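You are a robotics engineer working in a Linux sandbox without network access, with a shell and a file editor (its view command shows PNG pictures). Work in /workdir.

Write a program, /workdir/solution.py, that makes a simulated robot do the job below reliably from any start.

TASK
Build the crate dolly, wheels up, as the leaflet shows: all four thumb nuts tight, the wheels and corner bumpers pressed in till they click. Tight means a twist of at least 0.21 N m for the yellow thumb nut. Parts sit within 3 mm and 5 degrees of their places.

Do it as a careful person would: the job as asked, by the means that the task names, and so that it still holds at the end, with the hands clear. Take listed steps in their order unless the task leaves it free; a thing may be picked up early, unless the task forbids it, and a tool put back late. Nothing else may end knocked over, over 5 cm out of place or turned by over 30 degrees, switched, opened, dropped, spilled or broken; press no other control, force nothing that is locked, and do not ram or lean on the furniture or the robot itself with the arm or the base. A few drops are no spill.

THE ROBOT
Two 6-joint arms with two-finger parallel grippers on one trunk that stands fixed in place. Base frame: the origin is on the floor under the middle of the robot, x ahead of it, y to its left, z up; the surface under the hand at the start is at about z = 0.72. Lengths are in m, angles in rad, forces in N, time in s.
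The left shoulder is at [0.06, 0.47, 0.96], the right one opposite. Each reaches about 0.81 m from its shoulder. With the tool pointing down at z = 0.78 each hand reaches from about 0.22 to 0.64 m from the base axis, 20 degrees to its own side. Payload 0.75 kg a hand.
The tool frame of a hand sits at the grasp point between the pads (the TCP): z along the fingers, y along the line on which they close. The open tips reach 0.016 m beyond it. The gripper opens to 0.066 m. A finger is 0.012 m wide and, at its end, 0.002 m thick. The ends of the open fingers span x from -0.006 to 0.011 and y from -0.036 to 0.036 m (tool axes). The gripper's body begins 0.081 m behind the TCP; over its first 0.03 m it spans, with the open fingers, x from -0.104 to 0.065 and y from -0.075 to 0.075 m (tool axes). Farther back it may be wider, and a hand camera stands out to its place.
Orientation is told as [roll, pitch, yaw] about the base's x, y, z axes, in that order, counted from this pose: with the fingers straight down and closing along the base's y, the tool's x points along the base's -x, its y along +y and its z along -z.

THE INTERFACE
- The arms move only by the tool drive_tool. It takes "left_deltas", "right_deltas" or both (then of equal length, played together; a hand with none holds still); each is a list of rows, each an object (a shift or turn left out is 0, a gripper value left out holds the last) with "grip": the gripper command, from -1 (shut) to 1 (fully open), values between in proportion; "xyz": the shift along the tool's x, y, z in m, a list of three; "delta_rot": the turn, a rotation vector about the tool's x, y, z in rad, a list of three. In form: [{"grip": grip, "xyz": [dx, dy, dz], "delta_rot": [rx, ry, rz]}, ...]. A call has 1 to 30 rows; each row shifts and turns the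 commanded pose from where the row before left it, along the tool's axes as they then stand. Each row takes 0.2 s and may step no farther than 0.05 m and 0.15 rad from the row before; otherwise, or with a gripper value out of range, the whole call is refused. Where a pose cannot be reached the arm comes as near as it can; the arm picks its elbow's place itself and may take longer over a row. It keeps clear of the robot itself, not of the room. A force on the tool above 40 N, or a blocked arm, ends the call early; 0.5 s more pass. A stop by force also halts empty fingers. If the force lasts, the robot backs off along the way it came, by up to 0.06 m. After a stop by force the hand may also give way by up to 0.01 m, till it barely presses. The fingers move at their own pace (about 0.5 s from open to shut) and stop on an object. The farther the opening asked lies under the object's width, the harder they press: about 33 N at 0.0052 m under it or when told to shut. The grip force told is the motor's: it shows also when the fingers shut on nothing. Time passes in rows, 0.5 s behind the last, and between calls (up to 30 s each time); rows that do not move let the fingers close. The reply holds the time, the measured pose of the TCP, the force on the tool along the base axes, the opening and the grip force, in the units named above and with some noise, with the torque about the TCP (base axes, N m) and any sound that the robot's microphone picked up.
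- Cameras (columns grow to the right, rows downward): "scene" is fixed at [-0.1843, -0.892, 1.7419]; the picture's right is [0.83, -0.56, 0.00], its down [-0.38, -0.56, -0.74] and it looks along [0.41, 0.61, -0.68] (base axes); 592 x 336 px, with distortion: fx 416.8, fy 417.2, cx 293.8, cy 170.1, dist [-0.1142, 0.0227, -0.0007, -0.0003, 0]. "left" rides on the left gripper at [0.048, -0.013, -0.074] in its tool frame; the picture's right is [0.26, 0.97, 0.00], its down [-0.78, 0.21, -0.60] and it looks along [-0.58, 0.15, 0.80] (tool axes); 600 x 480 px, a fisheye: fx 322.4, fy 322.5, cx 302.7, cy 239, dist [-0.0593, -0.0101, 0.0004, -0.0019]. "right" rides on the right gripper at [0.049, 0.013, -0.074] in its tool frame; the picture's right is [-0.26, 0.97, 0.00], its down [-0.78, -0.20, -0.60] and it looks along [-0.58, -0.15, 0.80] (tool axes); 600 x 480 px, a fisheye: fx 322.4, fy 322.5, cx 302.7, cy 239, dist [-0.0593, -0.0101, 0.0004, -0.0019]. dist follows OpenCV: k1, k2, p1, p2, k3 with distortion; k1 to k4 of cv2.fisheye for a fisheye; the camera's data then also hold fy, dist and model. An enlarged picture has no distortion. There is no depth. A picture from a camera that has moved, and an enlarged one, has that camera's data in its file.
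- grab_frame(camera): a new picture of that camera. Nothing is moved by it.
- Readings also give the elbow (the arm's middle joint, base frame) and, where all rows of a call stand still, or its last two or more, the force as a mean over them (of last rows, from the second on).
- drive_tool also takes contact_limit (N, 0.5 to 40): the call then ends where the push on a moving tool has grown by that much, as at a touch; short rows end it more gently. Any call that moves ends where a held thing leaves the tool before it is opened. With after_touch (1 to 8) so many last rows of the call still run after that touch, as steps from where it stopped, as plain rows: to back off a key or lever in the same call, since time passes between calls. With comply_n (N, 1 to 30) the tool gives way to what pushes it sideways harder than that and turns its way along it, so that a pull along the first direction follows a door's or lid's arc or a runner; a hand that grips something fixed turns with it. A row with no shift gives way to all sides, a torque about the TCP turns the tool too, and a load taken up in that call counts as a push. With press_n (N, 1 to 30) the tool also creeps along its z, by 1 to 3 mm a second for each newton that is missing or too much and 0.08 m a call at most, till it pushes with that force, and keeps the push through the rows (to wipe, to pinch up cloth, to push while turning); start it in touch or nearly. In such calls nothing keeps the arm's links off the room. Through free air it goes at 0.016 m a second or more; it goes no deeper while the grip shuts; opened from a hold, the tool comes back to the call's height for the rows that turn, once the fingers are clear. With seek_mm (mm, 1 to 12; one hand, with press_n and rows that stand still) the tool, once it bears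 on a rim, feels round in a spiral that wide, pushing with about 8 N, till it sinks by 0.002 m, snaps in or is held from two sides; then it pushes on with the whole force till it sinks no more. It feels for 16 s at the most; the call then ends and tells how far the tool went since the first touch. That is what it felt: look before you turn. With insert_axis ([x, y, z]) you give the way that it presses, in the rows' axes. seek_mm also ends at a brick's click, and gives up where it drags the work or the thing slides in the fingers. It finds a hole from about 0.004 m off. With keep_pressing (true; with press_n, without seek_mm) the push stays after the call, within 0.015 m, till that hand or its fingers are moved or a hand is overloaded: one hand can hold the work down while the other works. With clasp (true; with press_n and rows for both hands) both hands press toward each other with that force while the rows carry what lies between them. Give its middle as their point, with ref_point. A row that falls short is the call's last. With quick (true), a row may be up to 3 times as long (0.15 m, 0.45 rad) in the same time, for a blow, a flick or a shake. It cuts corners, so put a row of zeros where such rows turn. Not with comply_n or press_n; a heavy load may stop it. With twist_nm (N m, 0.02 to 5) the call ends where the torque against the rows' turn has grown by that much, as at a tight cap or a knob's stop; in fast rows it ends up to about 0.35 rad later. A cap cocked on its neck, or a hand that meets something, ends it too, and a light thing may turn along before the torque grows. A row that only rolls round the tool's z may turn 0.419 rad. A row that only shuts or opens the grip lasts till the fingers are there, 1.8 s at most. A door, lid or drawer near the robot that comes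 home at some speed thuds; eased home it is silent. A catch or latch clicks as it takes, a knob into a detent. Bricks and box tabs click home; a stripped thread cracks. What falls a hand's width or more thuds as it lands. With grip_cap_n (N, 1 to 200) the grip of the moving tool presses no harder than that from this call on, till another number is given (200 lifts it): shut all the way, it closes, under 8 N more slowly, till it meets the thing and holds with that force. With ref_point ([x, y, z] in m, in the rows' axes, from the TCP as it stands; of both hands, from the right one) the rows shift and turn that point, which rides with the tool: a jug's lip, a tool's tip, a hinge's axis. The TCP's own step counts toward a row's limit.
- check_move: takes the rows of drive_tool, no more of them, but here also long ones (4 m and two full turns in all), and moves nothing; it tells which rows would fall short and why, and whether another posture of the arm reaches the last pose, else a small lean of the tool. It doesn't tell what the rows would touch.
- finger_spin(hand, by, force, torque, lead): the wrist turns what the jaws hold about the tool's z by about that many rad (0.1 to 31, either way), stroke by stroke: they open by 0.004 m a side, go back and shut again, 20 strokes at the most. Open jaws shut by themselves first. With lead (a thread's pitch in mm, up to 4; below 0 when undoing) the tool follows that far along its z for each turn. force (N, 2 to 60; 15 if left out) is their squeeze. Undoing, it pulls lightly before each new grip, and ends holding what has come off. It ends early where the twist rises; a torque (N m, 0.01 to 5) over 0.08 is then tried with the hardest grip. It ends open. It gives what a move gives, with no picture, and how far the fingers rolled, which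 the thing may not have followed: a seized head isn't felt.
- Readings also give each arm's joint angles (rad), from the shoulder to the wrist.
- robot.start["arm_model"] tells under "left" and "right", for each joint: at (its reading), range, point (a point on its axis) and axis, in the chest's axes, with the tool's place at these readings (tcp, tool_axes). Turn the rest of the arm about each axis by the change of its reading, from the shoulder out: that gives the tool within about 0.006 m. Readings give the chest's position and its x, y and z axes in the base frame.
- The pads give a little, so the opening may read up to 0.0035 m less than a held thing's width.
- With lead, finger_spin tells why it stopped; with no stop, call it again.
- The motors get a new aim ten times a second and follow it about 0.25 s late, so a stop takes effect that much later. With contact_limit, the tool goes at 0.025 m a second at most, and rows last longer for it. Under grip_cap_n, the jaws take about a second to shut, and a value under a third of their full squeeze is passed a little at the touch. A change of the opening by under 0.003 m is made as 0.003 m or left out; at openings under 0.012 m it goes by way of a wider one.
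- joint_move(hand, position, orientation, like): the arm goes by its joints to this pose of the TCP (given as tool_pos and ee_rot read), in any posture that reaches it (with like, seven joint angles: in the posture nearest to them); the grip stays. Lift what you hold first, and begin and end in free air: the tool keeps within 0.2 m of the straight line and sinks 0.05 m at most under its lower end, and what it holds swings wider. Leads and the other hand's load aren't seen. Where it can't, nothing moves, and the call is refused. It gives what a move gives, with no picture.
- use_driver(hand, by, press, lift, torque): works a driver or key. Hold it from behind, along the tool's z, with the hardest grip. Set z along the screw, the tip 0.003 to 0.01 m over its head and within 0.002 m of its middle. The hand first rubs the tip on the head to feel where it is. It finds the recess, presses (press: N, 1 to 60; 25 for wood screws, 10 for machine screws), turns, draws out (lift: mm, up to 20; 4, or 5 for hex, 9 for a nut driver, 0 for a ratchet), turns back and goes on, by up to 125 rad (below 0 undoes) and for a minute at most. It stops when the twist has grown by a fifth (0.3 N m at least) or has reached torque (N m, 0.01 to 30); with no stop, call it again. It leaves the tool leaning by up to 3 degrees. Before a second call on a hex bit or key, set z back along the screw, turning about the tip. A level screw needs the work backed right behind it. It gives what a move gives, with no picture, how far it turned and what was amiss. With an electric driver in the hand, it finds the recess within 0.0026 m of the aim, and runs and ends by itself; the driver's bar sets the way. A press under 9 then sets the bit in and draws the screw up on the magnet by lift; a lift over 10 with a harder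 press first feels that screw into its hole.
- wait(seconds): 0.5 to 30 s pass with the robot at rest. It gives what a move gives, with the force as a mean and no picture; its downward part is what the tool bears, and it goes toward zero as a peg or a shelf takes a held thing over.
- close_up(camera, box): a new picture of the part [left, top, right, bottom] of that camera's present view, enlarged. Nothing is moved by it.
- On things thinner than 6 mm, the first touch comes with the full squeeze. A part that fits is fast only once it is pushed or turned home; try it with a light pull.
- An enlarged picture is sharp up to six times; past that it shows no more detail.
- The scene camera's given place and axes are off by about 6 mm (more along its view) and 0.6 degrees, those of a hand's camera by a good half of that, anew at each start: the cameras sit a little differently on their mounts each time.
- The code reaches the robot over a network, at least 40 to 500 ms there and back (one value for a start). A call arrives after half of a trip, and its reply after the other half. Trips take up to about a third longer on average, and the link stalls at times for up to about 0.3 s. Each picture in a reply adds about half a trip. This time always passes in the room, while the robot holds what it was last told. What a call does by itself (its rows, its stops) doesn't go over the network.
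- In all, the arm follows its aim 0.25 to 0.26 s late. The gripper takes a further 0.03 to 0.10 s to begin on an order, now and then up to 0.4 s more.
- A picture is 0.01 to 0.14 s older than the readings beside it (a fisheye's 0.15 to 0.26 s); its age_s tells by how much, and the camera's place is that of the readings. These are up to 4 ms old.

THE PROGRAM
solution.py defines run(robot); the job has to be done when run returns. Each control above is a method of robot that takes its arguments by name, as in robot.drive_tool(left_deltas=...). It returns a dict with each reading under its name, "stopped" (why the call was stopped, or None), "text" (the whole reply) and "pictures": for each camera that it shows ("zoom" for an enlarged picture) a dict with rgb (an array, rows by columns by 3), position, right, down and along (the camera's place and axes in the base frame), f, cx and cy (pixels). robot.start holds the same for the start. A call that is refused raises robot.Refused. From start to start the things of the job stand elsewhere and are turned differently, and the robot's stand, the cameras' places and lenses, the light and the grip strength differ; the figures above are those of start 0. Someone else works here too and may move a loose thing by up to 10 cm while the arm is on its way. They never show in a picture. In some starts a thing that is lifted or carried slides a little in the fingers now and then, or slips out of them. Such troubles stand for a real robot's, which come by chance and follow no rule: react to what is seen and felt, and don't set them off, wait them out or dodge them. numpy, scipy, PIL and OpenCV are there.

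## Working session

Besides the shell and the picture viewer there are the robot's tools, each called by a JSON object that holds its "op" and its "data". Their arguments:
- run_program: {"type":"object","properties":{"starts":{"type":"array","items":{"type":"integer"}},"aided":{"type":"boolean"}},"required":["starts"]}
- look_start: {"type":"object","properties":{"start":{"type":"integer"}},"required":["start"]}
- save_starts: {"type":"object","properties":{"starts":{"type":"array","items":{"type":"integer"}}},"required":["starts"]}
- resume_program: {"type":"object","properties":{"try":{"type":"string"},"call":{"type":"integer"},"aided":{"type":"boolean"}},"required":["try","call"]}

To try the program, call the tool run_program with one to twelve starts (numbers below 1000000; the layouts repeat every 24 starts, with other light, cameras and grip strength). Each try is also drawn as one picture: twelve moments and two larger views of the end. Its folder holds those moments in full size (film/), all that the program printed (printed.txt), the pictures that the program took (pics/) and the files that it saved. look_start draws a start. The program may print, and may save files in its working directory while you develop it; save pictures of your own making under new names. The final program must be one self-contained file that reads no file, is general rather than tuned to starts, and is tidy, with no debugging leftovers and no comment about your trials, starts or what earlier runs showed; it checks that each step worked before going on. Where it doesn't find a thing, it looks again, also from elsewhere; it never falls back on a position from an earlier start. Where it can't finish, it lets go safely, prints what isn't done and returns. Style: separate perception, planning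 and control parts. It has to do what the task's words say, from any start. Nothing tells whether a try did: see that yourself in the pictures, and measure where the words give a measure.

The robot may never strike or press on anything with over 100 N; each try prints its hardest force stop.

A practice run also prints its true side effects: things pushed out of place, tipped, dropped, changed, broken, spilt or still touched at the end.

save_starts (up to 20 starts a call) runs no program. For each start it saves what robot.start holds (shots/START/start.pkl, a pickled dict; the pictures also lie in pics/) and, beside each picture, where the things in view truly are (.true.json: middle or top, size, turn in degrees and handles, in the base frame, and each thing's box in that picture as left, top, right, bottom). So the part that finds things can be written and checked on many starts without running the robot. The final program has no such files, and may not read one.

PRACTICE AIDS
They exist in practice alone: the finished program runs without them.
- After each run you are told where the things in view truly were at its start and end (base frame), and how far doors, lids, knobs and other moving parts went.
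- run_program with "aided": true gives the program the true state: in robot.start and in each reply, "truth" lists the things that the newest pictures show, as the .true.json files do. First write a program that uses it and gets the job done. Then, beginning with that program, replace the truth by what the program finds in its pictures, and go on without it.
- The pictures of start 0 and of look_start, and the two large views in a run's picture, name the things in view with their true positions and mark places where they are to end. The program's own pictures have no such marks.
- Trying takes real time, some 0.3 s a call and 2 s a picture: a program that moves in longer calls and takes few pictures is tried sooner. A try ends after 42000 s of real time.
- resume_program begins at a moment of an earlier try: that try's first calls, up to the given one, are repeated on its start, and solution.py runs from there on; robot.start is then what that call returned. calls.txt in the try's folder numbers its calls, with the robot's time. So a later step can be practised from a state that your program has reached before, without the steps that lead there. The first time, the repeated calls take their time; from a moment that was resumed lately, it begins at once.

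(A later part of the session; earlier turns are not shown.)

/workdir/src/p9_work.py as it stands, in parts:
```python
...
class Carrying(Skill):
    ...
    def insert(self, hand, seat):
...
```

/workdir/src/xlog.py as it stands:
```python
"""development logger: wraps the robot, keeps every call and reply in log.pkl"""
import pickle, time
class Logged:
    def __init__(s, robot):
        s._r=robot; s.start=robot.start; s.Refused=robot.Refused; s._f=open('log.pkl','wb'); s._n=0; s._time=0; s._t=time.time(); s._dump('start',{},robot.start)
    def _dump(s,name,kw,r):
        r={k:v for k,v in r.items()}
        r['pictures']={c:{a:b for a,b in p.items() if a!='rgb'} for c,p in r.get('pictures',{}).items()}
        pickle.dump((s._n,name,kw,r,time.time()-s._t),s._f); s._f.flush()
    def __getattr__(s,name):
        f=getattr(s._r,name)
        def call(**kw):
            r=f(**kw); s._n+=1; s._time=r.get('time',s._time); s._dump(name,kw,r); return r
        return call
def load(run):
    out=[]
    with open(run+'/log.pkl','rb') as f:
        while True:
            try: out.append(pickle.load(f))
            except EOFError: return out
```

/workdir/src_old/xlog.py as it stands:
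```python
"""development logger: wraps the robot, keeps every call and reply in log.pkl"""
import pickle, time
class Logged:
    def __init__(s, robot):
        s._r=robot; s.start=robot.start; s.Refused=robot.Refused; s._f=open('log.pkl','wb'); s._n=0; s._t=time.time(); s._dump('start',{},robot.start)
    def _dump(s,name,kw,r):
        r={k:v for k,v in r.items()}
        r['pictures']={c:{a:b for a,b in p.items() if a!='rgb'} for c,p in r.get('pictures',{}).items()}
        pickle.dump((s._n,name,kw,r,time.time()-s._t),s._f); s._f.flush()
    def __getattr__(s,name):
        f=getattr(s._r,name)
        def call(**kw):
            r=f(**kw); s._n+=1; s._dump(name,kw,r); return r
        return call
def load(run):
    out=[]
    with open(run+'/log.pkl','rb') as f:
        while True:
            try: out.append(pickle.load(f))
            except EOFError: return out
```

```bash
cd /workdir && python3 - <<'EOF'
import sys,collections,numpy as np
sys.path.insert(0,'src')
from xlog import load
for r in ('018_start0','018_start1','018_start3','017_start24','016_start0','015_start0'):
    L=load(f'runs/{r}'); W=collections.defaultdict(list); tt=0
    for a,b in zip(L,L[1:]):
        t=b[3].get('time',tt); W[b[1]].append((b[4]-a[4],t-tt)); tt=t
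    print(r,{k:(len(v),np.round(np.sum(v,0)).tolist()) for k,v in W.items()})
    if r.startswith('018'):
        # rate over time
        tt=[(b[4],b[3].get('time')) for b in L if b[3].get('time') is not None]
        tt=np.array(tt); n=len(tt)
        print('  wall/robot', [ '%.1f'%((tt[min(i+n//10,n-1),0]-tt[i,0])/(tt[min(i+n//10,n-1),1]-tt[i,1])) for i in range(0,n-n//10,n//10)])
EOF
sed -n 135,330p runs/018_start0/x.txt | grep -v "anchor" | cut -c1-150
```

```text
018_start0 {'drive_tool': (773, [4540.0, 1758.0]), 'grab_frame': (162, [180.0, 0.0]), 'joint_move': (4, [15.0, 3.0])}
  wall/robot ['1.6', '1.7', '3.4', '3.2', '3.4', '3.3', '2.7', '2.7', '2.1', '2.6']
018_start1 {'drive_tool': (721, [4341.0, 1700.0]), 'grab_frame': (154, [173.0, 0.0]), 'joint_move': (2, [11.0, 2.0])}
  wall/robot ['1.6', '2.3', '3.4', '2.8', '3.4', '3.0', '3.5', '2.4', '2.3', '1.9']
018_start3 {'drive_tool': (6652, [38866.0, 11876.0]), 'grab_frame': (1690, [3134.0, 0.0])}
  wall/robot ['1.6', '1.6', '4.2', '3.8', '3.8', '4.1', '3.5', '4.5', '4.4', '4.2']
017_start24 {'drive_tool': (35, [61.0, 71.0]), 'grab_frame': (16, [30.0, 0.0])}
016_start0 {'drive_tool': (131, [415.0, 281.0]), 'grab_frame': (46, [43.0, 0.0])}
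015_start0 {'drive_tool': (112, [410.0, 549.0]), 'wait': (1, [1.0, 1.0]), 'joint_move': (1, [1.0, 1.0]), 'grab_frame': (19, [20.0, 0.0]), 'close_up': (1, [1.0, 0.0])}
79 go right 13 [543.  -53.7 810. ] lean 24 q [  6.1  10.9   6.7   3.6  11.6 -10.9] miss [ 0.4 -0.6  0.1 -4.8 -2.7  2.3]
80   refit brace 0.66 218 [ 0.1 -0.4  0.6  0.7  0.6  0.8]
82   refit brace 0.67 222 [-0.  -1.2  0.2  1.8  4.7  0.6]
88   lined up [-0.8 -1.1 -2.4 -7.4  3.7 -4.3]
89   lower 18.75 lag 0.73 [-5.8 -4.6  2.6]
90   lower 11.50 lag -2.00 [ 3.9  2.3 -0.2]
91   lower 4.25 lag -2.11 [-17.3 -12.1   1.7]
92   lower -3.00 lag 2.68 [-15.7 -12.    3.7]
93   refit brace 0.84 184 [ 0.  -0.2 -0.  -3.3  3.  -1.2]
93   down [1.  0.1 2.7] [-15.7 -12.    3.7]
97   refit brace 0.90 183 [ 0.1 -0.8  0.5  2.  -9.8 -1. ]
97   verify brace far [ 0.8  0.5 10. ]
97 CHECKPOINT t=158 cpu=21
97 STEP carry right fork [ -54.7 -258.2    0.6] grip 1 cost 1.6 to far right
99 go right 18 [ 389.8 -287.1  808.5] lean 8 q [ 5.4  3.1 20.8 -1.2  6.4  6.2] miss [ 5.7  1.6 -0.8 -7.6 -8.8 19.9]
100   refit fork 0.59 264 [-0.8  0.3  0.8  0.2  6.3 -6. ]
102   refit fork 0.52 343 [-0.2  0.5  1.4  1.5  6.3  4.3]
107   at grip [-0.3 -0.9 -0.2 -5.6  5.6  4.9]
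108   gripped 32.60 32.70
110 go right 18 [ 545.6 -153.   831.4] lean 8 q [  5.4   9.4   8.4   1.3  13.1 -10.9] miss [-0.  -2.   1.9 -4.  -7.9 -5.7]
111   refit fork 0.49 356 [ 0.1  0.1 -0.   0.6 -1.2 -1.4]
113   refit fork 0.49 353 [ 0.   0.  -0.  -0.8  1.2 -0.8]
115   lined up [-0.3  0.4  0.6  1.1 -0.5  0.2]
116   lower 11.00 lag 0.49 [-4.6 -3.5  1.9]
117   lower 4.00 lag 1.19 [2.  0.7 2.4]
118   lower -3.00 lag 4.29 [2.8 0.8 7.1]
119   refit fork 0.50 342 [-0.2  0.  -0.2 -3.2  4.4  6.7]
119   down [0.7 1.4 6.3] [2.8 0.8 7.1]
123   refit fork 0.42 279 [-1.4  0.4  0.5  0.6 -8.5  1.8]
123   verify fork far right [1.2 0.4 8.7]
123 CHECKPOINT t=195 cpu=23
123 STEP carry left fork [ 73.1 258.6  -0.6] grip 2 cost 2.4 to far left
125 go right 17 [ 305.  -500.   955.7] lean 0 q [-1.2 -3.  22.5 -0.  12.  -1.4] miss [  1.8  -1.4   1.6 -10.2   0.4  -2. ]
126 go left 15 [514.4 230.1 808.2] lean 16 q [-5.6  6.1 15.5  2.4  7.4 -6.8] miss [-1.1  3.1 -5.8 -0.2 10.5  9.6]
127   refit fork 0.49 260 [-2.4 -0.9  1.5  1.8  0.5  8.5]
129   refit fork 0.54 333 [ 0.  -0.1  1.4 -0.   2.5  0.3]
135   at grip [ 1.5 -0.4 -0.2 -2.7 -5.4 -0.1]
136   gripped 32.60 32.80
138 go left 18 [544.5 101.8 831.6] lean 16 q [-5.9 10.   7.4 -2.1 12.5 10.3] miss [ -0.3  -3.3   3.2 -14.7  -7.1 -13.1]
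139   refit fork 0.56 334 [-0.  -0.1 -0.2  0.3  2.7 -3.2]
141   refit fork 0.54 336 [-0.   0.1  0.1 -0.7 -1.1 -0.4]
145   lined up [ 0.2  0.1  1.6  2.3 -0.  -1.1]
146   lower 11.00 lag -0.70 [-1.2  1.8  1.6]
147   lower 4.00 lag 1.40 [ 1.6 -1.   1.7]
148   lower -3.00 lag 4.81 [-8.2  4.3  8. ]
149   refit fork 0.53 326 [ 0.1 -0.2 -0.3  1.7 -0.8  2.6]
149   down [0.3 1.6 5.2] [-8.2  4.3  8. ]
153   refit fork 0.52 274 [  0.1  -0.6   1.4   2.9 -10.6   7.7]
153   verify fork far left [ 0.5  1.5 13.3]
153 CHECKPOINT t=240 cpu=26
153 STEP carry left fork [-54.6 258.4   0. ] grip 0 cost 2.5 to near left
155 go left 18 [389.7 229.4 806.7] lean 0 q [-6.4  4.4 18.6  0.2  8.2 -6.2] miss [ 2.2 -2.7 -0.4  8.   6.3  3.8]
156   refit fork 0.55 266 [-0.4 -0.  -0.1 -0.   0.7  6.3]
158   refit fork 0.46 333 [ 0.3 -0.1  0.7 -3.3  3.2  5.4]
163   at grip [ 0.4  0.7 -1.1 -0.2  0.1  8.2]
164   gripped 32.20 33.00
166 go left 15 [412.8  96.5 832.3] lean 1 q [-8.2  7.1 12.6  0.2 11.6  7.7] miss [-1.2 -0.4  0.7 -0.7 -0.6 -2.9]
167   refit fork 0.47 331 [ 0.1 -0.1  0.4  1.9 -3.   0.3]
169   refit fork 0.47 330 [ 0.  -0.2 -0.2 -0.8 -1.1 -0.3]
175   lined up [-1.   0.3 -1.6  1.8  5.9  0.8]
176   lower 11.00 lag 0.72 [ 1.2 -1.7  2.1]
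177   lower 4.00 lag -0.66 [-0.9  0.6  3.1]
178   lower -3.00 lag 2.95 [-5.1  3.1  7.7]
179   refit fork 0.45 316 [ 0.1 -0.1  0.1 -3.5  1.1  1.5]
179   down [0.3 0.3 9.3] [-5.1  3.1  7.7]
183   refit fork 0.48 279 [ 0.1  0.3  0.4  2.2  0.9 12.4]
183   verify fork near left [ 0.5  0.5 12.7]
183 CHECKPOINT t=281 cpu=30
183 STEP carry right fork [  72.6 -258.4    0. ] grip 0 cost 2.7 to near right
185 go left 17 [305.  500.  955.7] lean 0 q [ 1.2 -2.8 22.4  0.2 11.7  1.2] miss [-1.7 -1.   6.2  9.4 -6.8 -2.9]
186 go right 14 [ 519.5 -287.6  806.6] lean 1 q [ 3.8  6.9 14.  -0.2 10.7  3.7] miss [ 1.2  1.3 -0.1 -1.9 -1.   0.7]
187   refit fork 0.51 257 [-0.6  0.3 -0.2 -2.2  4.6  0.9]
189   refit fork 0.48 323 [-0.5  0.3  0.4 -1.8  0.1  5.2]
194   at grip [ 0.4 -0.   0.4 -0.7  0.1 -3.6]
195   gripped 32.20 33.10
197 go right 14 [ 412.4 -156.7  829.9] lean 0 q [ 7.3  5.8 15.2 -0.2 10.4 -8.6] miss [ 0.4  0.5  1.6  1.8  2.8 -4.1]
198   refit fork 0.45 352 [ 0.   0.   0.2 -3.5 -4.4 -0.2]
200   refit fork 0.45 356 [-0.  -0.   0.  -0.   0.   0.7]
206   lined up [ 0.1 -1.1 -0.6 -6.1 -0.8 -0.8]
207   lower 11.00 lag -0.78 [1.  1.  2.1]
208   lower 4.00 lag -0.75 [0.1 1.  2.5]
209   lower -3.00 lag 4.27 [-8.8 -7.3 12.5]
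210   refit fork 0.43 352 [ 0.1  0.2  0.1  3.3 -1.  -2.2]
210   down [1.1 0.9 5.7] [-8.8 -7.3 12.5]
214   refit fork 0.49 272 [-0.2 -0.7  1.1  2.6  0.4 -5.3]
214   verify fork near right [0.8 1.  5.9]
214 CHECKPOINT t=326 cpu=33
214 STEP carry left nut [-192.2  166.6   -7.4] grip 0 cost 1.0 to near left
216 go right 15 [ 305.  -500.   955.7] lean 0 q [-1.2 -2.9 22.4 -0.  12.  -1.4] miss [-1.7 -2.   0.8 -9.8  3.6 -3.5]
218 go left 18 [240.9 135.  782.2] lean 0 q [-10.9   4.4  19.6   0.4   7.3  17.9] miss [-1.6  0.9 -3.4 -0.5  8.4  1. ]
219   refit nut 0.63 84 [-0.6 -1.5  0.2  1.8  0.3 -3. ]
221   refit nut 0.60 101 [ 0.2  0.   0.7  1.9 -1.1 -1.2]
226   at grip [ 0.2  1.5 -1.5  3.2  1.3  4.3]
227   gripped 28.70 32.60
229 go left 11 [406.9  41.2 818. ] lean 1 q [-9.   8.5 10.3  0.1 12.2 19.9] miss [ 0.9  2.5 -2.1 10.9 -1.6  2. ]
230   refit nut 0.64 85 [  1.3   0.2  -0.9  14.3 -42.3   0.7]
232   refit nut 0.60 85 [ 0.  -0.  -0.   2.  -1.5 -0.1]
238   lined up [-0.1  0.9 -0.2  5.9  0.5  4.4]
239   lower 4.50 lag 10.54 [-5.7  6.6 15.3]
241   SEEK 10.99 [  7.4 -10.2  -0.6]
242   refit nut 0.61 85 [-0.  -0.   0.1 -0.2 -2.5  0.1]
242   down [ 1.8 15.7 23.5] [  7.4 -10.2  -0.6]
244   refit nut 0.63 84 [ 0.   0.   0.   0.3 -2.5 -0.1]
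250   lined up [ 0.3 -1.9  2.  -2.5 -3.9 -2.4]
251   lower 4.50 lag 3.08 [-12.   15.3  15.8]
252   refit nut 0.55 83 [ -0.1  -0.   -0.    5.4 -20.3   0.3]
252   down [ 1.2  7.9 18.5] [-12.   15.3  15.8]
256   refit nut 0.64 86 [ 0.8  0.1  0.8  0.1 -0.9 -0.6]
256   verify nut near left [0.8 8.3 0.9]
256 CHECKPOINT t=400 cpu=37
256 STEP fasten left nut near left cost 0.0
259 go left 43 [411.5  45.6 823.8] lean 0 q [ -8.9   8.6  10.3   0.4  12.4 -24.1] miss [ 0.4 -2.9  6.5 -9.1 -3.  -0. ]
260   refit nut 0.70 83 [ 0.8 -0.2 -0.2 -2.2  2.2  0.6]
260   verify nut near left [0.8 7.3 3.1]
262   refit nut 0.61 99 [ 1.  -0.5  0.4 -9.7  2.3 -0.7]
262   verify nut near left [ 1.1  7.7 10. ]
268   turn 2.40 lag 6 Mz 0.03 [  9.6 -10.6  -6.8] 28.70
272   refit nut 0.54 115 [  0.4  -0.6  -0.5 -13.6  -0.6  -0.1]
272   verify nut near left [ 0.8  7.2 13.6]
278   turn 2.40 lag 11 Mz -0.03 [  9.4 -12.3   0.5] 28.30
282   refit nut 0.56 115 [  0.7  -0.5  -0.9 -12.2  -3.6   0.1]
282   verify nut near left [ 1.   6.3 12.8]
288   turn 2.40 lag 4 Mz 0.01 [ 4.3 -5.4 -6.5] 28.10
292   refit nut 0.59 106 [  0.5  -0.6  -1.3 -12.5   1.2   0.1]
292   verify nut near left [ 0.9  5.  12.6]
298   turn 2.40 lag 3 Mz 0.04 [  9.9 -12.8  -0.1] 28.10
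```

```bash
cd /workdir && grep -E "turn|verify nut|STEP fasten .* nut|TROUBLE" runs/018_start0/x.txt | awk '$2!="turn" || $5>14' | cut -c1-110 | sed -n 1,200p | awk '{printf "%s | ", $0; if (NR%2==0) print ""}' | sed 's/  */ /g'
```

```text
256 verify nut near left [0.8 8.3 0.9] | 256 STEP fasten left nut near left cost 0.0 | 
260 verify nut near left [0.8 7.3 3.1] | 262 verify nut near left [ 1.1 7.7 10. ] | 
272 verify nut near left [ 0.8 7.2 13.6] | 282 verify nut near left [ 1. 6.3 12.8] | 
292 verify nut near left [ 0.9 5. 12.6] | 302 verify nut near left [ 0.4 4. 11.6] | 
312 verify nut near left [ 0.5 3.2 14.7] | 322 verify nut near left [ 1. 2.4 14.5] | 
332 verify nut near left [ 0.7 1.2 13.9] | 343 turn 1.78 lag 23 Mz 0.16 [ 3.8 -4.2 -6.2] 28.60 | 
344 turn 2.08 lag 32 Mz 0.34 [ 10.5 -15.1 -7. ] 28.10 | 345 turn 2.18 lag 44 Mz 0.38 [ 11. -14.3 -6.8] 28.10 | 
347 verify nut near left [ 0.5 0.9 13.3] | 376 verify nut near right [0.6 7.1 8.9] | 
376 STEP fasten right nut near right cost 0.0 | 379 verify nut near right [0.2 7.8 0.8] | 
381 verify nut near right [ 0.4 7.2 10.2] | 392 verify nut near right [ 0.8 7.3 13.4] | 
402 verify nut near right [ 0.8 6.2 15. ] | 412 verify nut near right [ 0.8 5.2 13.6] | 
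422 verify nut near right [ 0.9 4.5 11.6] | 432 verify nut near right [ 0.9 3.3 10.9] | 
441 verify nut near right [ 0.9 2.5 12.6] | 451 verify nut near right [ 0.9 1.4 10.2] | 
457 turn 1.66 lag 17 Mz 0.21 [ 5.8 6.1 -8.8] 28.70 | 458 turn 1.96 lag 15 Mz 0.21 [ 3.4 6.2 -9.4] 28.30 | 
459 turn 2.26 lag 57 Mz 0.51 [ 7.2 5.9 -9.7] 28.10 | 461 verify nut near right [ 0.7 0.5 16.2] | 
522 verify nut far left [0.4 7.2 0.2] | 522 STEP fasten left nut far left cost 0.0 | 
525 verify nut far left [0.3 7.2 3.8] | 527 verify nut far left [0.4 7.7 9.5] | 
538 verify nut far left [ 0.3 7.3 11.4] | 548 verify nut far left [ 0.3 6.3 13.1] | 
558 verify nut far left [ 0.2 5.2 12.1] | 568 verify nut far left [ 0.3 4.3 10.9] | 
578 verify nut far left [0.3 3.5 8.2] | 588 verify nut far left [ 0.3 2.6 12.1] | 
598 verify nut far left [ 0.2 1.4 10.3] | 606 turn 2.07 lag 24 Mz 0.25 [ 8.8 -8. 0.3] 28.40 | 
607 turn 2.37 lag 40 Mz 0.42 [ 14.5 -16.4 0.2] 28.00 | 608 turn 2.47 lag 57 Mz 0.56 [ 11.1 -12.7 -0.9] 28.00 | 
610 verify nut far left [0.1 0.6 9.8] | 641 verify nut far right [0.3 8.2 3.5] | 
641 STEP fasten right nut far right cost 0.0 | 644 verify nut far right [0.1 8. 1. ] | 
646 verify nut far right [0.1 7.8 8. ] | 656 verify nut far right [0.2 7.2 4.8] | 
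666 verify nut far right [0.1 6.5 8.2] | 676 verify nut far right [0.2 5.4 4.8] | 
686 verify nut far right [0.1 4.6 7.1] | 696 verify nut far right [0.2 3.4 7.7] | 
704 verify nut far right [0.2 2.8 2.9] | 714 verify nut far right [0.2 1.7 4. ] | 
720 turn 2.40 lag 19 Mz 0.17 [ 5.4 4.3 -2.1] 28.30 | 721 turn 2.40 lag 19 Mz 0.15 [ 4.7 4.5 -2.2] 28.30 | 
725 verify nut far right [0.2 0.8 8.9] | 730 turn -1.67 lag 42 Mz 0.36 [-10.8 -14.6 2. ] 27.90 | 
731 turn -1.57 lag 33 Mz 0.27 [-0.2 -4.2 5.4] 27.40 | 732 turn -1.47 lag 80 Mz 0.74 [-11.8 -16.4 1.7] 27.40 | 
734 verify nut far right [0.2 0.7 8.2] | 861 TROUBLE the near right wheel does not go on | 
877 TROUBLE the wheel is no longer there | 908 TROUBLE the fingers did not close on the wheel | 
924 TROUBLE the fingers did not close on the wheel | 939 TROUBLE the fingers did not close on the wheel | 
```

```bash
cd /workdir && awk '$1>=462 && $1<=493' runs/018_start0/x.txt | cut -c1-220; awk '$1>=735' runs/018_start0/x.txt | grep -v "anchor mat"| cut -c1-170
```

```text
462 CHECKPOINT t=852 cpu=49
462 STEP Shift(station=(-0.05, 0.022))
463 go right 24 [ 305.  -500.   955.7] lean 0 q [-1.2 -2.9 22.4  0.1 12.1 -1.4] miss [  2.1  -3.2   2.5 -20.2 -11.3   2.2]
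465 go left 15 [353.2 151.1 804.5] lean 8 q [ -9.    4.7  18.2   1.9   7.5 -10.3] miss [ 4.6  2.2 -1.3  2.2 -0.5  6.8]
466   anchor deck 0.70 393 [ 0.1 -1.1 -0.7 -5.5  1.  -1.2] 
466   anchor mat 0.79 203 [-0.6  0.5  0.7 -2.3  2.8  1.1] 
468   anchor deck 0.73 355 [ 0.3 -0.3 -0.5 -2.4  0.1 -1.1] 
468   anchor mat 0.72 144 [-0.2 -0.1  0.7 -1.7  1.7 -0.3] 
476 go right 13 [ 363.1 -223.   805.2] lean 8 q [ 7.5  3.6 20.1 -1.8  6.6  8.2] miss [ 1.3 -1.6 -1.6 -0.3  6.9 -7.3]
477   anchor deck 0.78 376 [ 1.2  0.2 -1.3  2.5  1.2  7.1] doubt 1
477   anchor mat 0.78 115 [ 0.  -0.7 -0.2  0.7 -0.8  0.4] 
479   anchor deck 0.75 292 [-0.   0.5  0.   5.1  2.3  1.6] 
479   anchor mat 0.75 102 [-0.2 -0.4 -0.3 -0.4 -0.4  0.6] 
484   pegs [11.2, 11.2]
485   lead [29.1 -3. ] [(array([ 6.2, -0.4,  4.8, -6.1, -8.9, -2.6]), array([ -1.2,  -0.3, -12.8])), (array([ 1.2,  0.6,  3.9,  2.7, -2.5, -4.2]), array([  1.9,   0.6, -12.9]))]
486   lead [-48.1  22.9] [(array([ 1.6, -0.6,  0.9, -7.4,  1.8,  0.8]), array([  7.4, -11.7, -12.1])), (array([ 0.2, -1.3,  0.3,  0.5,  4.3,  2.5]), array([  6.5,   9.6, -11.3]))]
487   lead [-50.   22.4] [(array([ 1.5, -0.9,  0.7, -6.5,  1.8,  0.9]), array([  6.8,  -9.9, -10.3])), (array([-0.2, -1.6, -0.3, -2.6,  5.3,  0.4]), array([  8.8,  12.8, -14.2]))]
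488   lead [-52.1  22.6] [(array([ 3.8,  1. , -1.5, -2.1,  1.2, -2. ]), array([ 0. , -2.5, 13.1])), (array([ 2. , -1.1, -2.4,  0.5,  5.5,  1. ]), array([-1.5,  0.9, 17. ]))]
492   anchor deck 0.59 430 [-0.8 -0.5  0.5 -7.6  4.   3. ] 
492   anchor mat 0.74 243 [ 0.4  0.3 -0.9 -1.7  1.8  4.1] 
493   anchor deck 0.67 404 [ 2.3  0.8 -0.5  5.2  1.2  7.7] 
493   anchor mat 0.74 233 [ 0.1 -0.8 -0.6  1.6  2.1 -5.9] 
493   deck at [-0.5  0.3  0.4 -1.3  5.3  4.6] from [-50.   22.4]
493 CHECKPOINT t=904 cpu=52
493 STEP carry left nut [ 14.1 457.9  -8.1] grip 0 cost 0.0 to far left
735 CHECKPOINT t=1401 cpu=69
735 STEP carry right wheel [  15.3 -328.7   24.7] grip 0 cost 0.0 to far right
737 go right 18 [ 459.  -358.9  822.1] lean 1 q [ 2.8  4.2 18.1  0.1  9.   2.5] miss [ 3.5 -5.1 -2.4 -7.  -1.6 -2.3]
738   refit wheel 0.70 110 [-0.1  0.6 -0.1 -3.1 -0.4  3.8]
740   refit wheel 0.70 130 [-0.   0.  -0.  -3.2 -0.4  1.5]
746   at grip [-0.   0.3 -0.2  1.5  0.4 -3.1]
747   gripped 19.00 33.10
749 go right 13 [ 461.4 -140.2  856.6] lean 2 q [ 6.8  7.3 11.5  0.  12.9 -8.9] miss [-4.1 -0.8  3.2  7.1  3.6  7.5]
750   anchor deck 0.60 825 [-0.  -0.8  0.5 -2.6 -0.4 -1.2] 
750   refit wheel 0.84 90 [-0.1 -0.1 -0.1  8.5 13.2  1.5]
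752   anchor deck 0.62 763 [ 0.6  0.1 -0.2  1.7 -0.3  0.2] 
752   refit wheel 0.81 90 [-0.  -0.2  0.1 -1.9  0.8 -3.1]
758   lined up [ -7.8  -0.  -11.9 -13.3  23.5  10.1]
759   lower 10.33 lag 20.07 [-0.4 -4.2 33.5]
760   SEEK -11.83 [3.7 3.5 2.8]
760   lower 3.67 lag -5.16 [3.7 3.5 2.8]
761   lower -3.00 lag 1.13 [-16.6 -16.5  27.3]
762   anchor deck 0.62 811 [-0.2  0.3 -0.4  0.  10.4 -2.8] 
762   refit wheel 0.39 85 [  0.1  -2.8   2.5 -36.   -3.    3. ]
762   down [ 1.7  1.1 31.7] [-16.6 -16.5  27.3]
766   anchor deck 0.55 1104 [ -8.   -1.9   1.    0.3   6.  -28.2] doubt 4
766   refit wheel 0.48 146 [ -1.    0.2   0.1   0.2 -28.8  11.8]
766   verify wheel far right [ 1.   0.1 31.1]
766 CHECKPOINT t=1449 cpu=73
766 STEP carry left wheel [168.1 370.2  19. ] grip 10 cost 8.4 to far left
768 go right 16 [ 305.  -500.   955.7] lean 0 q [-1.2 -2.7 22.9  0.1 11.6 -1.4] miss [  7.3  -6.3  19.6 -29.9 -29.5   5.6]
769 go left 15 [600.3 331.6 792.9] lean 46 q [-5.3  9.4 11.7  8.9 11.5 11.9] miss [  2.7   3.8   2.9  14.8 -21.1  17.4]
770   refit wheel 0.68 227 [-0.3  0.2  0.1  3.4  9.  -7.8]
772   refit wheel 0.69 279 [ 0.1 -0.   0.1 -6.5  1.7 -0.9]
778   at grip [ 1.9  0.3  1.1  4.4 -7.3 -5.7]
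779   gripped 48.40 33.60
782 go left 29 [460.7 124.2 840.8] lean 43 q [ -9.2   5.4  17.6  11.1   5.8 -17.1] miss [  4.7  -2.5   2.5  -6.3 -21.9  11.4]
783   anchor deck 0.61 425 [  0.9  -4.7   0.4  -0.7  -6.6 -28.2] doubt 2
783   refit wheel 0.51 290 [ 0.1  0.1 -1.6  2.7  4.4  2.1]
785   anchor deck 0.51 579 [ -1.1  -2.9   1.3   0.3  -7.2 -16.9] doubt 1
785   refit wheel 0.51 259 [-0.1  0.1  0.1  1.5  9.8  1.5]
787   lined up [-0.  -0.4  0.6  2.3 -0.2  1.7]
788   lower 10.33 lag 1.16 [-4.   3.3  3.1]
789   lower 3.67 lag 0.84 [-3.5  4.6  4.4]
790   lower -3.00 lag 3.82 [-5.5  6.5  8.2]
791   anchor deck 0.52 724 [ -0.1  -1.8   0.7   0.9  -7.5 -10.7] 
791   refit wheel 0.56 193 [ 0.1 -0.   0.  -1.2 -6.4  0.2]
791   down [0.3 0.5 6. ] [-5.5  6.5  8.2]
795   anchor deck 0.58 417 [ 1.   0.2  0.1 -0.8  6.6 -1.2] 
795   refit wheel 0.68 167 [ 0.8  0.1  0.2  0.4 -0.9 -3.5]
795   verify wheel far left [0.8 0.2 3.6]
795 CHECKPOINT t=1498 cpu=76
795 STEP fasten left wheel far left cost 0.0
797 go left 17 [470.7 115.  843.9] lean 4 q [-7.2  7.5 11.5  0.3 11.7 -1.5] miss [ -1.7  -3.9   2.5 -21.2 -10.4 -24.7]
798   anchor deck 0.53 816 [ 1.   0.6 -1.4  8.   9.3  1.2] 
798   refit wheel 0.64 128 [ 0.2 -0.3  0.2 -1.5 -5.9 -4.9]
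798   verify wheel far left [0.4 0.2 7.8]
804   press 10 [ 6.9 -5.8 12.8] [0.1 0.  0. ] miss [-0.1 -0.2 -2.1 -2.3 -2.4  2.5] 0
805   press 17 [ 2.9 -2.5 15.7] [-0.2 -0.1 -0. ] miss [ 0.3 -0.6 -2.  -1.9 -5.2 -4.3] 0
806   press 23 [ 6.1 -4.2 21.5] [-0.1 -0.1 -0. ] miss [ 0.8 -0.6 -2.  -2.3 -7.5 -5.2] 1
808 CHECKPOINT t=1517 cpu=77
808 STEP carry right wheel [ 139.7 -322.9   20.4] grip 29 cost 9.2 to near right
810 go left 17 [305.  500.  955.7] lean 0 q [ 1.1 -2.8 22.2  0.3 12.   1.2] miss [ -0.4  -1.6  -0.2  -1.3 -19.    5.4]
811 go right 20 [ 579.6 -356.4  801.1] lean 50 q [ -0.3  10.8   9.8   8.   15.  -21.1] miss [ 11.7 -14.9  22.6  -0.2 -44.   -4.8]
812   anchor deck 0.47 302 [ -4.1   0.9   2.5 -16.2  -2.8  -2.4] doubt 4
812   refit wheel 0.66 263 [ 0.5  0.1 -0.1 -6.4  3.7 -9.1]
814   anchor deck 0.44 223 [-0.7  0.3 -0.  -3.  -2.3 -2.1] 
814   refit wheel 0.47 191 [-0.2 -0.5  0.1 -9.2  3.9  6.5]
820   at grip [ 0.1  0.3  0.1 -5.3 -2.3  2.5]
821   gripped 48.60 32.90
823 go right 18 [ 299.3 -136.4  840. ] lean 37 q [ 12.6   3.7  20.6  -9.9   7.9 -11.1] miss [  6.4   1.4   7.7  11.8   1.5 -32.6]
824   anchor deck 0.70 1252 [ 2.3  0.   1.3 10.4 -6.4  5.7] doubt 2
824   refit wheel 0.61 179 [-0.1  0.1  0.1 -1.3  1.2 -6.3]
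826   anchor deck 0.65 1341 [ 0.5  0.8 -2.   4.1  2.8  2.7] doubt 2
826   refit wheel 0.16 176 [-1.9  0.   0.2  0.9 10.1  0.9]
826   refit wheel 0.51 228 [ -0.1   0.    0.5  11.4 201.6  -1.2]
832   lined up [  -0.5   -5.6  -14.6    6.2 -168.6  -43.5]
833   lower 10.33 lag 21.98 [-0.3  1.   2.8]
835   SEEK 20.93 [-1.3 -2.8  3.7]
836   anchor deck 0.65 1343 [-0.2  0.3  2.   1.  -5.4 -2.7] doubt 1
836   refit wheel 0.50 227 [ 0.   0.  -0.   1.5  4.3  1.7]
836   down [  7.   28.9 201. ] [-1.3 -2.8  3.7]
838   anchor deck 0.65 1362 [-0.   0.1  0.1  0.2 -0.2  0.2] 
838   refit wheel 0.49 227 [ 0.   0.  -0.   0.8 -1.7  0.6]
844   lined up [  -2.2  -14.5   -6.8  -38.8 -214.4  -54.7]
845   lower 10.33 lag 12.85 [4.4 3.5 3.8]
847   SEEK 9.53 [ 0.5 -1.1  1. ]
848   anchor deck 0.66 1392 [-0.9  1.1  0.   2.3 -3.3 -5.1] 
848   refit wheel 0.57 216 [  0.1   0.1  -0.3   1.1 -40.3   0.7]
848   down [ 21.5  19.2 237.7] [ 0.5 -1.1  1. ]
850   anchor deck 0.65 1405 [-0.2  0.2  0.2  0.6 -1.4  0.3] 
850   refit wheel 0.57 214 [ 0.   0.  -0.1  0.4  0.6  0.1]
856   lined up [  -3.2  -22.7   -2.   -64.9 -208.7  -69.3]
857   lower 10.33 lag 5.59 [1.2 1.5 2.3]
859   SEEK 3.79 [ 0.6 -0.6  2.1]
860   anchor deck 0.65 1314 [ 0.1  0.6  0.3  2.1 -3.5 -0.5] 
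860   refit wheel 0.57 221 [-0.1 -0.   0.2 -0.4  1.8 -0.2]
860   down [ 27.1  13.8 283.2] [ 0.6 -0.6  2.1]
861 TROUBLE the near right wheel does not go on
861 CHECKPOINT t=1628 cpu=85
862 go right 8 [358.1 -27.1 818.9] lean 48 q [ 12.    7.6  13.6  -6.8   8.7 -15. ] miss [   6.5  -33.1   10.4  -83.9 -275.1  -53.9]
863   anchor deck 0.58 1300 [ 1.5  0.8  2.2  2.4  1.9 -1.2] 
863   refit wheel 0.59 222 [-0.  -0.  -0.1  0.5  1.1  0.1]
872   anchor deck 0.38 849 [-10.8  13.    2.9  17.2  -2.5   8.8] doubt 8
872   refit wheel 0.51 71 [  3.8  -1.8  -0.2 -92.8 -99.  -68.6]
872 CHECKPOINT t=1647 cpu=87
872 STEP carry left wheel [-31.3  33.4  32. ] grip 3 cost 4.2 to near left
875 go right 23 [ 305.  -500.   955.7] lean 0 q [ 10.5  12.2   3.2   3.2  15.3 -21.2] miss [  -6.5 -592.5  128.7  410.1 -341.1 3081.8]
876 go left 19 [355.6  34.9 834.3] lean 8 q [-7.4  3.1 17.9 -0.4 11.  -7.1] miss [  10.  -166.1  -41.9   23.6   41.5  -68.6]
877   anchor deck 0.50 778 [-4.9  6.7 -1.   9.2  9.9 11.5] doubt 2
877   refit wheel 0.03 91 [  0.3   1.4  -0.4 -13.8   0.2 -11. ]
877 TROUBLE the wheel is no longer there
877 CHECKPOINT t=1654 cpu=88
877 SEARCH wheel 0
878 go left 7 [330.5  62.7 858.9] lean 0 q [-8.1  1.1 20.1  0.6  9.7 -3.3] miss [  20.7 -158.3  -37.2    5.1   42.8    2.2]
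879   anchor deck 0.56 818 [-1.   3.3 -2.4 -0.7  3.2  4.9] 
880 go left 7 [308.3  93.4 858.9] lean 0 q [-8.1  0.1 21.6  0.1  9.4 -3.5] miss [  30.9 -151.1  -33.7   21.3    5.5  -39.6]
881   anchor deck 0.50 584 [ 0.1  0.4 -0.8 -4.3  1.9  1.2] 
882 go left 6 [298.5 127.5 880.1] lean 0 q [-7.6 -1.1 22.2  0.4 10.  -2.9] miss [  26.2 -151.3  -31.7    0.2   23.5  -11.5]
883   anchor deck 0.59 422 [-0.6  0.6 -1.2 -1.5 -1.3  0.6] 
884 go left 11 [416.4 125.8 880.1] lean 0 q [-5.6  1.7 18.5  0.  10.8 -1.8] miss [  34.  -141.6  -33.2   24.9   -0.5  -15.6]
885   anchor deck 0.60 464 [-0.2  1.1  0.   2.7  5.2 -1. ] 
886 go left 8 [439.2 111.4 858.9] lean 0 q [-5.8  2.8 17.7  0.3 10.6 -2. ] miss [  34.5 -140.2  -35.7    3.2   16.2   -0.1]
887   anchor deck 0.61 505 [-0.4  0.1  0.4  2.3  2.3 -0.3] 
887   refit bumper 0.97 44 [ 0.6  0.1 -0.3  0.7 -0.3  1.2]
889 go left 12 [305.  500.  955.7] lean 0 q [ 7.  -1.9 20.5  0.  13.   7. ] miss [  31.8 -150.7  -22.5   45.6  -18.9  -17.6]
891 go right 26 [ 293.8 -119.5  880.7] lean 0 q [  7.1   9.   11.2   3.7  10.2 -14.2] miss [ -156.2   -64.4   100.2  -353.2   145.7 -1426.8]
892   anchor deck 0.44 1267 [ 5.  -6.4  0.1 -4.2 11.3 38.6] doubt 8
892 ADMIT wheel 0.48 [349.1  71.7 768.6] tilt 40
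892 CHECKPOINT t=1689 cpu=94
892 STEP carry right wheel [-29.1  68.1  22.2] grip 6 cost 7.1 to near right
894 go right 10 [340.9  68.7 820.2] lean 27 q [  8.   12.2   5.3   4.5  13.8 -19.5] miss [ -78.    46.4   44.9 -126.5 -875.   576.1]
895   anchor deck 0.54 1100 [ 1.  -4.2  0.5  0.9  1.6  4.2] 
895   refit wheel 0.64 180 [  0.7   0.8   0.5 -18.2   6.7   6.8]
897   anchor deck 0.52 1073 [ 0.3 -0.2  0.4 -1.3  2.1 -0.2] 
897   refit wheel 0.59 174 [ 0.   0.1 -0.2 -1.7 -0.  -3.4]
904   at grip [ -99.1   51.7    5.7 -246.4 -967.2  692.5]
905   gripped 0.00 25.50
908 TROUBLE the fingers did not close on the wheel
908 CHECKPOINT t=1711 cpu=96
908 STEP carry right wheel [-28.4  69.   22.5] grip 32 cost 7.6 to near right
911 go right 31 [351.3  66.8 825.5] lean 26 q [10.7  7.  11.9 -2.   7.7 11.5] miss [ -31.    12.5  -54.6 -195.7  -91.   149.2]
912   anchor deck 0.53 1240 [ 8.8  5.4  1.7  8.6 -8.7 18.8] doubt 8
912   refit wheel 0.61 133 [  0.6   1.6  -1.4  -2.3 -29.3  -2.7]
914   anchor deck 0.57 1263 [-0.4  1.8  0.   1.1  1.2 -3.6] 
914   refit wheel 0.51 189 [-0.6 -0.6  0.3 -6.7 31.3 -0.2]
920   at grip [ -14.6    2.1   -6.5 -114.9 -118.7  125.3]
921   gripped 29.10 33.00
924 TROUBLE the fingers did not close on the wheel
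924 CHECKPOINT t=1739 cpu=98
924 STEP carry right wheel [-28.5  70.1  21.4] grip 33 cost 7.6 to near right
926 go right 8 [360.1  72.7 824.4] lean 30 q [11.1  8.2 11.5 -3.1  7.6 12.2] miss [ -14.8   11.6   -0.6 -100.4 -135.8  122.8]
927   anchor deck 0.60 1296 [-0.2  1.1  1.3  6.5  5.4 -0.9] 
927   refit wheel 0.57 163 [  9.3   5.8   0.2  68.3  -9.8 -13.3]
929   anchor deck 0.58 1140 [ 0.1  1.8 -0.2  3.   0.8  1. ] doubt 1
929   refit wheel 0.60 188 [ 0.1  0.1  0.1 -3.5 -0.  -3. ]
935   at grip [ -10.9   11.6   -1.2  -72.  -132.3  128.9]
936   gripped 26.70 32.90
939 TROUBLE the fingers did not close on the wheel
939 CHECKPOINT t=1761 cpu=100
```

```bash
cd /workdir && python3 - <<'EOF'
import sys,collections,re,numpy as np
sys.path.insert(0,'src')
from xlog import load
seen=collections.OrderedDict()
for r in ('018_start0','018_start1','018_start3'):
    L=load(f'runs/{r}')
    for n,name,kw,rep,t in L[1:2500]:
        if name=='grab_frame': continue
        for ln in rep['text'].split('\n'):
            if re.match(r'(left|right)_|time|chest',ln): continue
            k=re.sub(r'[-\d.]+','#',ln)[:140]
            seen.setdefault(k,[]).append((r[-1],n,ln))
for k,v in seen.items(): print(len(v),[(a,b) for a,b,c in v[:6]],v[0][2][:420])
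print(L[5][3].keys())
EOF
```

```text
608 [('0', 1), ('0', 19), ('0', 21), ('0', 23), ('0', 25), ('0', 27)] left joints allow a turn about the tool's z of: [2.793, -3.142]
2880 [('0', 2), ('0', 4), ('0', 6), ('0', 8), ('0', 10), ('0', 12)] right joints allow a turn about the tool's z of: [2.618, -3.316]
1 [('0', 226)] left hand out of reach, approached as far as the arm can: row 1 (row 1: the arm would meet the robot's body; short by 0.003 m and 0.0 rad)
4 [('0', 240), ('1', 212), ('1', 216), ('3', 60)] the left tool went since the first touch: [-0.0014, 0.0013, -0.0002]
5 [('0', 371), ('0', 760), ('1', 170), ('1', 480), ('1', 794)] the right tool went since the first touch: [-0.0025, -0.0043, -0.0076]
4 [('0', 371), ('0', 760), ('1', 480), ('1', 794)] stopped in row 3 (right hand): it sank and bears again, or is held from two sides; the commanded pose is now the measured one
4 [('0', 761), ('0', 806), ('1', 808), ('1', 848)] heard: snap
15 [('0', 825), ('0', 827), ('0', 828), ('0', 829), ('0', 830), ('0', 837)] right hand out of reach, approached as far as the arm can: row 3 (row 3: the arm would meet the robot's body; short by 0.005 m and 0.017 rad)
4 [('0', 834), ('0', 846), ('0', 858), ('1', 877)] right hand out of reach, approached as far as the arm can: row 1, 2, 3 (row 1: the arm would meet the robot's body; short by 0.0 m and 0.0 rad)
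85 [('0', 835), ('0', 837), ('0', 839), ('0', 840), ('0', 841), ('0', 842)] stops so far: 1
3 [('0', 835), ('0', 847), ('0', 859)] stopped (right hand): the arm was blocked (hand on the robot's body); the commanded pose is now the measured one
9 [('0', 871), ('0', 874), ('0', 875), ('0', 890), ('0', 894), ('0', 896)] right hand out of reach, approached as far as the arm can: row 6 (row 6: joint 2 at its end (1 is at the shoulder); short by 0.005 m and 0.035 rad)
1 [('0', 876)] left hand out of reach, approached as far as the arm can: row 13 (row 13: the arm would meet the other arm; short by 0.018 m and 0.0 rad)
2 [('1', 216), ('3', 60)] stopped in row 3 (left hand): it sank and bears again, or is held from two sides; the commanded pose is now the measured one
1 [('1', 453)] right hand out of reach, approached as far as the arm can: row 1 (row 1: the arm is stretched; short by 0.0 m and 0.052 rad)
327 [('1', 492), ('1', 493), ('1', 494), ('1', 496), ('1', 498), ('1', 499)] stops so far: 1, the hardest at 40 N
2 [('1', 492), ('1', 762)] stopped in row 2 (right hand): the force on the tool passed its limit at 40 N (the readings are from after the stop); the commanded pose is now the measured one
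dict_keys(['stopped', 'text', 'taken', 'pictures'])
```

```bash
cd /workdir && f=runs/018_start1/x.txt; awk '$1>=165 && $1<=220' $f | grep -v "anchor mat"| cut -c1-150;  awk '$1>=485 && $1<=505' $f | grep -v "anchor mat"| cut -c1-150; awk '$1>=690 && $1<=739' $f | grep -v "anchor mat"| cut -c1-150; awk '$1>=850' $f | grep -v "anchor mat"| cut -c1-150
```

```text
166   lined up [-0.3 -0.1  0.6 -0.5  1.9  0.9]
167   lower 11.00 lag 1.33 [-2.6 -2.5  4.8]
168   lower 4.00 lag 2.59 [-1.  -2.7  5.4]
169   lower -3.00 lag 9.08 [-3.  -3.2 18.7]
171   SEEK 6.87 [ 9.1  5.7 -1.3]
172   anchor deck 0.55 1026 [ 0.4  0.2  0.2 -0.8  0.5 -0.7] 
172   refit fork 0.29 325 [  0.2   1.6   5.2 120.9  12.7  -8.8]
172   down [  0.2   6.  120.4] [ 9.1  5.7 -1.3]
174   anchor deck 0.61 1044 [ 0.8 -0.5  0.2 -2.3 -4.8 -2.3] 
174   refit fork 0.49 333 [-0.1 -1.6  1.5 85.6  3.5  6.2]
180   lined up [ 1.2  0.9  1.9  2.8  0.2 -2.5]
181   lower 11.00 lag -1.27 [-5.1 -5.   2.7]
182   lower 4.00 lag -1.43 [0.6 0.9 2.5]
183   lower -3.00 lag 2.88 [-0.2  0.6 11.8]
184   anchor deck 0.60 1002 [ 0.1 -0.2 -0.1 -0.6  1.   0.8] 
184   refit fork 0.46 306 [ 0.2 -0.   0.2 -4.1 -2.8 -4.6]
184   down [0.2 0.8 7.1] [-0.2  0.6 11.8]
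188   anchor deck 0.57 1565 [ 0.3 -0.1  0.5  0.3 -0.2  0.1] 
188   refit fork 0.47 264 [-0.4 -0.1  0.1 -4.1  9.6  8.2]
188   verify fork near right [ 0.4  0.2 13.3]
188 CHECKPOINT t=312 cpu=31
188 STEP carry left fork [ 71.4 257.8   1. ] grip 3 cost 3.8 to far left
190 go right 14 [ 305.  -500.   955.7] lean 0 q [-1.3 -3.1 22.6  0.2 11.8 -1.7] miss [ 0.5  0.6  0.3 -3.  -1.4  4.3]
191 go left 16 [515.4 177.3 810.4] lean 24 q [ -6.7   6.5  15.2   4.3   6.8 -10.2] miss [-0.4  5.1 -3.3 13.3 10.1  4.5]
192   anchor deck 0.71 292 [ 1.5 -2.6 -2.  -4.7  4.7 -0.4] doubt 2
192   refit fork 0.57 273 [-0.6 -0.3  1.6 -3.1  2.8 -0.1]
194   anchor deck 0.61 212 [ 0.2 -0.4 -0.4 -4.5 -0.5 -1.3] 
194   refit fork 0.58 319 [ 0.3 -0.1  1.2 -4.6  3.4 -2.5]
198   at grip [ 0.6  0.7  0.3 -3.3 -7.5 -0.7]
199   gripped 32.70 30.90
201 go left 21 [548.9  50.9 832.6] lean 24 q [-6.1 11.2  5.3 -3.4 12.8  9.7] miss [ 1.6 -0.9  3.6 -7.  -3.9  8.2]
202   anchor deck 0.52 938 [ 1.   1.3 -0.5  4.   0.3  4.2] 
202   refit fork 0.60 333 [ 0.3 -0.   0.3 -1.2  2.9 13.5]
204   anchor deck 0.50 929 [ 0.7  0.1 -0.4  0.6  5.4  0.6] 
204   refit fork 0.59 333 [ 0.   0.   0.   0.9 -0.   0.3]
210   lined up [-0.5  1.1  0.   4.6  0.5 -3.4]
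211   lower 11.00 lag 6.87 [-8.   6.2  3.1]
213   SEEK -4.12 [-6.   3.6 -1.4]
214   lower 4.00 lag 2.27 [-8.   6.8  8.8]
215   lower -3.00 lag 9.06 [-2.4  4.6 17.7]
216   SEEK 3.80 [-14.4  10.8   1. ]
217   anchor deck 0.54 820 [0.5 0.3 0.1 2.3 4.5 3. ] 
217   refit fork 0.54 331 [-0.1 -0.1  1.9  1.5  1.1 -4.9]
217   down [ 1.7  2.2 23.7] [-14.4  10.8   1. ]
485   anchor deck 0.52 1573 [ 0.3  0.  -0.3 -1.  -1.1 -1.4] 
485   refit nut 0.61 89 [-0.4 -0.4  0.3 -1.6 -7.6 -0. ]
485   verify nut near right [0.6 7.8 7.8]
485 CHECKPOINT t=941 cpu=54
485 STEP fasten right nut near right cost 0.0
487 go right 24 [ 412.3 -144.6  823.8] lean 0 q [  7.5   6.1  15.2  -0.    9.8 -23.9] miss [ 0.4  1.  10.1  1.9 18.7 37.5]
488   anchor deck 0.60 1286 [ 0.6  0.   0.3  0.3 -6.6  0.5] 
488   refit nut 0.77 87 [-0.2 -0.1  0.   2.9 -5.  -0.1]
488   verify nut near right [0.2 7.5 5.8]
490   anchor deck 0.61 1308 [ 0.3  0.1 -0.1  1.  -3.4  0.9] 
490   refit nut 0.60 79 [ -0.5  -0.   -1.1  -0.5 -13.9  -0.2]
490   verify nut near right [ 0.4  6.4 13.9]
492 TROUBLE stopped in row 2 (right hand): the force on the tool passed its limit at 40 N (the readings are from after the stop); the commanded pose i
492 CHECKPOINT t=955 cpu=55
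492 STEP fasten right nut near right cost 1.0
494 go right 4 [ 411.8 -145.   822.8] lean 0 q [  7.4   6.1  15.3   0.1   9.9 -24.2] miss [ 1.7  3.5  9.9  0.6 -0.6 22.3]
495   anchor deck 0.58 1247 [ 0.   0.4  0.3  0.  -2.6 -0.1] 
495   refit nut 0.76 86 [-0.3 -0.1  0.7 -0.1 -3.5  0. ]
495   verify nut near right [0.3 7.1 3.5]
497   anchor deck 0.63 1258 [ 0.4  0.  -0.1 -0.3 -3.   1.4] 
497   refit nut 0.54 94 [-0.7  0.2 -1.1 -5.1 -7.2  0.4]
497   verify nut near right [0.6 6.  8.8]
504   turn 2.40 lag -3 Mz 0.00 [13.8 11.  -1.8] 28.30
690   turn 2.40 lag 14 Mz 0.00 [ 5.8 -6.9 -6.4] 28.30
694   anchor deck 0.50 1287 [ 1.6 -1.5  0.4 -6.2 -2.9 -4.8] 
694   refit nut 0.60 101 [ -0.4   0.   -1.  -12.   -0.8   1.1]
694   verify nut far left [ 0.4  3.8 12. ]
700   turn 2.40 lag 12 Mz 0.01 [ 17.4 -16.8  -3.1] 28.30
704   anchor deck 0.50 1299 [ 0.3 -1.   0.6 -4.9 -3.   2.2] 
704   refit nut 0.62 106 [ -0.3   0.1  -1.1 -10.6  -6.3   0.5]
704   verify nut far left [ 0.3  2.8 12.4]
710   turn 2.40 lag 12 Mz 0.00 [ 4.6 -4.9 -6.7] 28.30
714   anchor deck 0.51 1282 [ 0.4 -1.2  0.3 -4.6 -2.6 -0.5] 
714   refit nut 0.65 102 [-0.3  0.3 -0.9 -9.9 -5.8  1. ]
714   verify nut far left [ 0.3  1.8 11.5]
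720   turn 2.40 lag 52 Mz 0.40 [ 11.7 -11.7  -4.7] 28.50
722   anchor deck 0.59 1431 [ 1.3  0.6 -0.3 -1.3 -8.6 -0.6] 
722   refit nut 0.52 99 [ 0.1 -0.2 -0.1 -3.2 -4.3 -0.5]
722   verify nut far left [0.3 1.7 5.4]
723 TROUBLE the far left nut does not run home
723 CHECKPOINT t=1442 cpu=72
723 STEP fasten left nut far left cost 2.1
726 go left 46 [460.9  44.3 819.9] lean 2 q [ -8.   10.7   5.9  -0.2  15.  -24.7] miss [-3.1  0.8 -2.3  6.1  9.9 -1.7]
727   anchor deck 0.61 1225 [ 0.5 -1.2  0.2 -5.1  0.3  0.6] 
727   refit nut 0.79 81 [-0.5  0.1 -1.3  0.1 -4.1  0.3]
727   verify nut far left [0.4 0.4 4.1]
729   anchor deck 0.55 1263 [-0.2  0.4 -0.2 -1.8  1.6  0.9] 
729   refit nut 0.66 96 [-0.4 -0.3  0.3 -7.8 -5.4  0.5]
729   verify nut far left [0.5 0.7 9.5]
734   turn -2.10 lag 33 Mz 0.25 [-9.3  8.7  3.7] 28.80
735   turn -2.00 lag 22 Mz 0.10 [-14.   14.1   3.2] 28.30
736   turn -1.90 lag 46 Mz 0.31 [-12.   13.    1.9] 28.10
738   anchor deck 0.54 1261 [ 0.6 -0.6  0.6  2.2  4.1  0.4] 
738   refit nut 0.57 106 [-0.7 -0.5 -0.1 -4.8 -4.7  0.4]
738   verify nut far left [0.9 0.6 6.7]
739 CHECKPOINT t=1471 cpu=74
739 STEP carry right wheel [  16.1 -328.7   24.3] grip 0 cost 0.0 to far right
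850 CHECKPOINT t=1643 cpu=88
850 STEP carry right wheel [ 104.  -315.2   20.7] grip 28 cost 9.2 to near right
852 go left 17 [305.  500.  955.7] lean 0 q [ 1.4 -3.1 22.6 -0.2 12.   0.8] miss [ 4.4  0.7  3.5 25.  -7.4  0.6]
853 go right 21 [ 544.8 -400.3  802. ] lean 44 q [ -1.2   8.7  12.8   7.5  13.7 -22.5] miss [  3.2  -4.5   1.3  -8.5 -13.6  -5.2]
854   anchor deck 0.51 289 [-1.3  2.1  2.7  5.7 -2.7  0.3] 
854   refit wheel 0.69 230 [  0.1   0.1   0.2  -5.6  -2.6 -13.9]
856   anchor deck 0.46 273 [ 0.5  1.4  0.1 -0.9 -4.1 -1.3] 
856   refit wheel 0.60 230 [ 0.1  0.1  0.2 -5.1 -3.3  2.2]
862   at grip [-0.9  0.5 -1.  -0.8  1.9 -0.6]
863   gripped 48.50 31.60
866 go right 18 [ 282.1 -151.4  840.7] lean 45 q [ 13.3   4.4  19.8  -9.2  10.6 -12.5] miss [ -2.5  -3.7  -2.4  -8.   20.5 -10.8]
867   anchor deck 0.61 1241 [  1.8  -0.4   0.2  -7.8 -11.   -4.4] doubt 1
867   refit wheel 0.55 179 [ 0.1  0.3  0.7  0.3 -1.5 -1.9]
869   anchor deck 0.61 1249 [-0.   0.2 -0.1 -1.9 -1.2 -0.3] 
869   refit wheel 0.55 180 [ 0.   0.  -0.   0.7 -0.2  0.4]
875   lined up [ -1.6  -3.6 -26.6 -13.   10.2 -15.9]
876   lower 10.33 lag 36.80 [-0.2  1.6  3. ]
```

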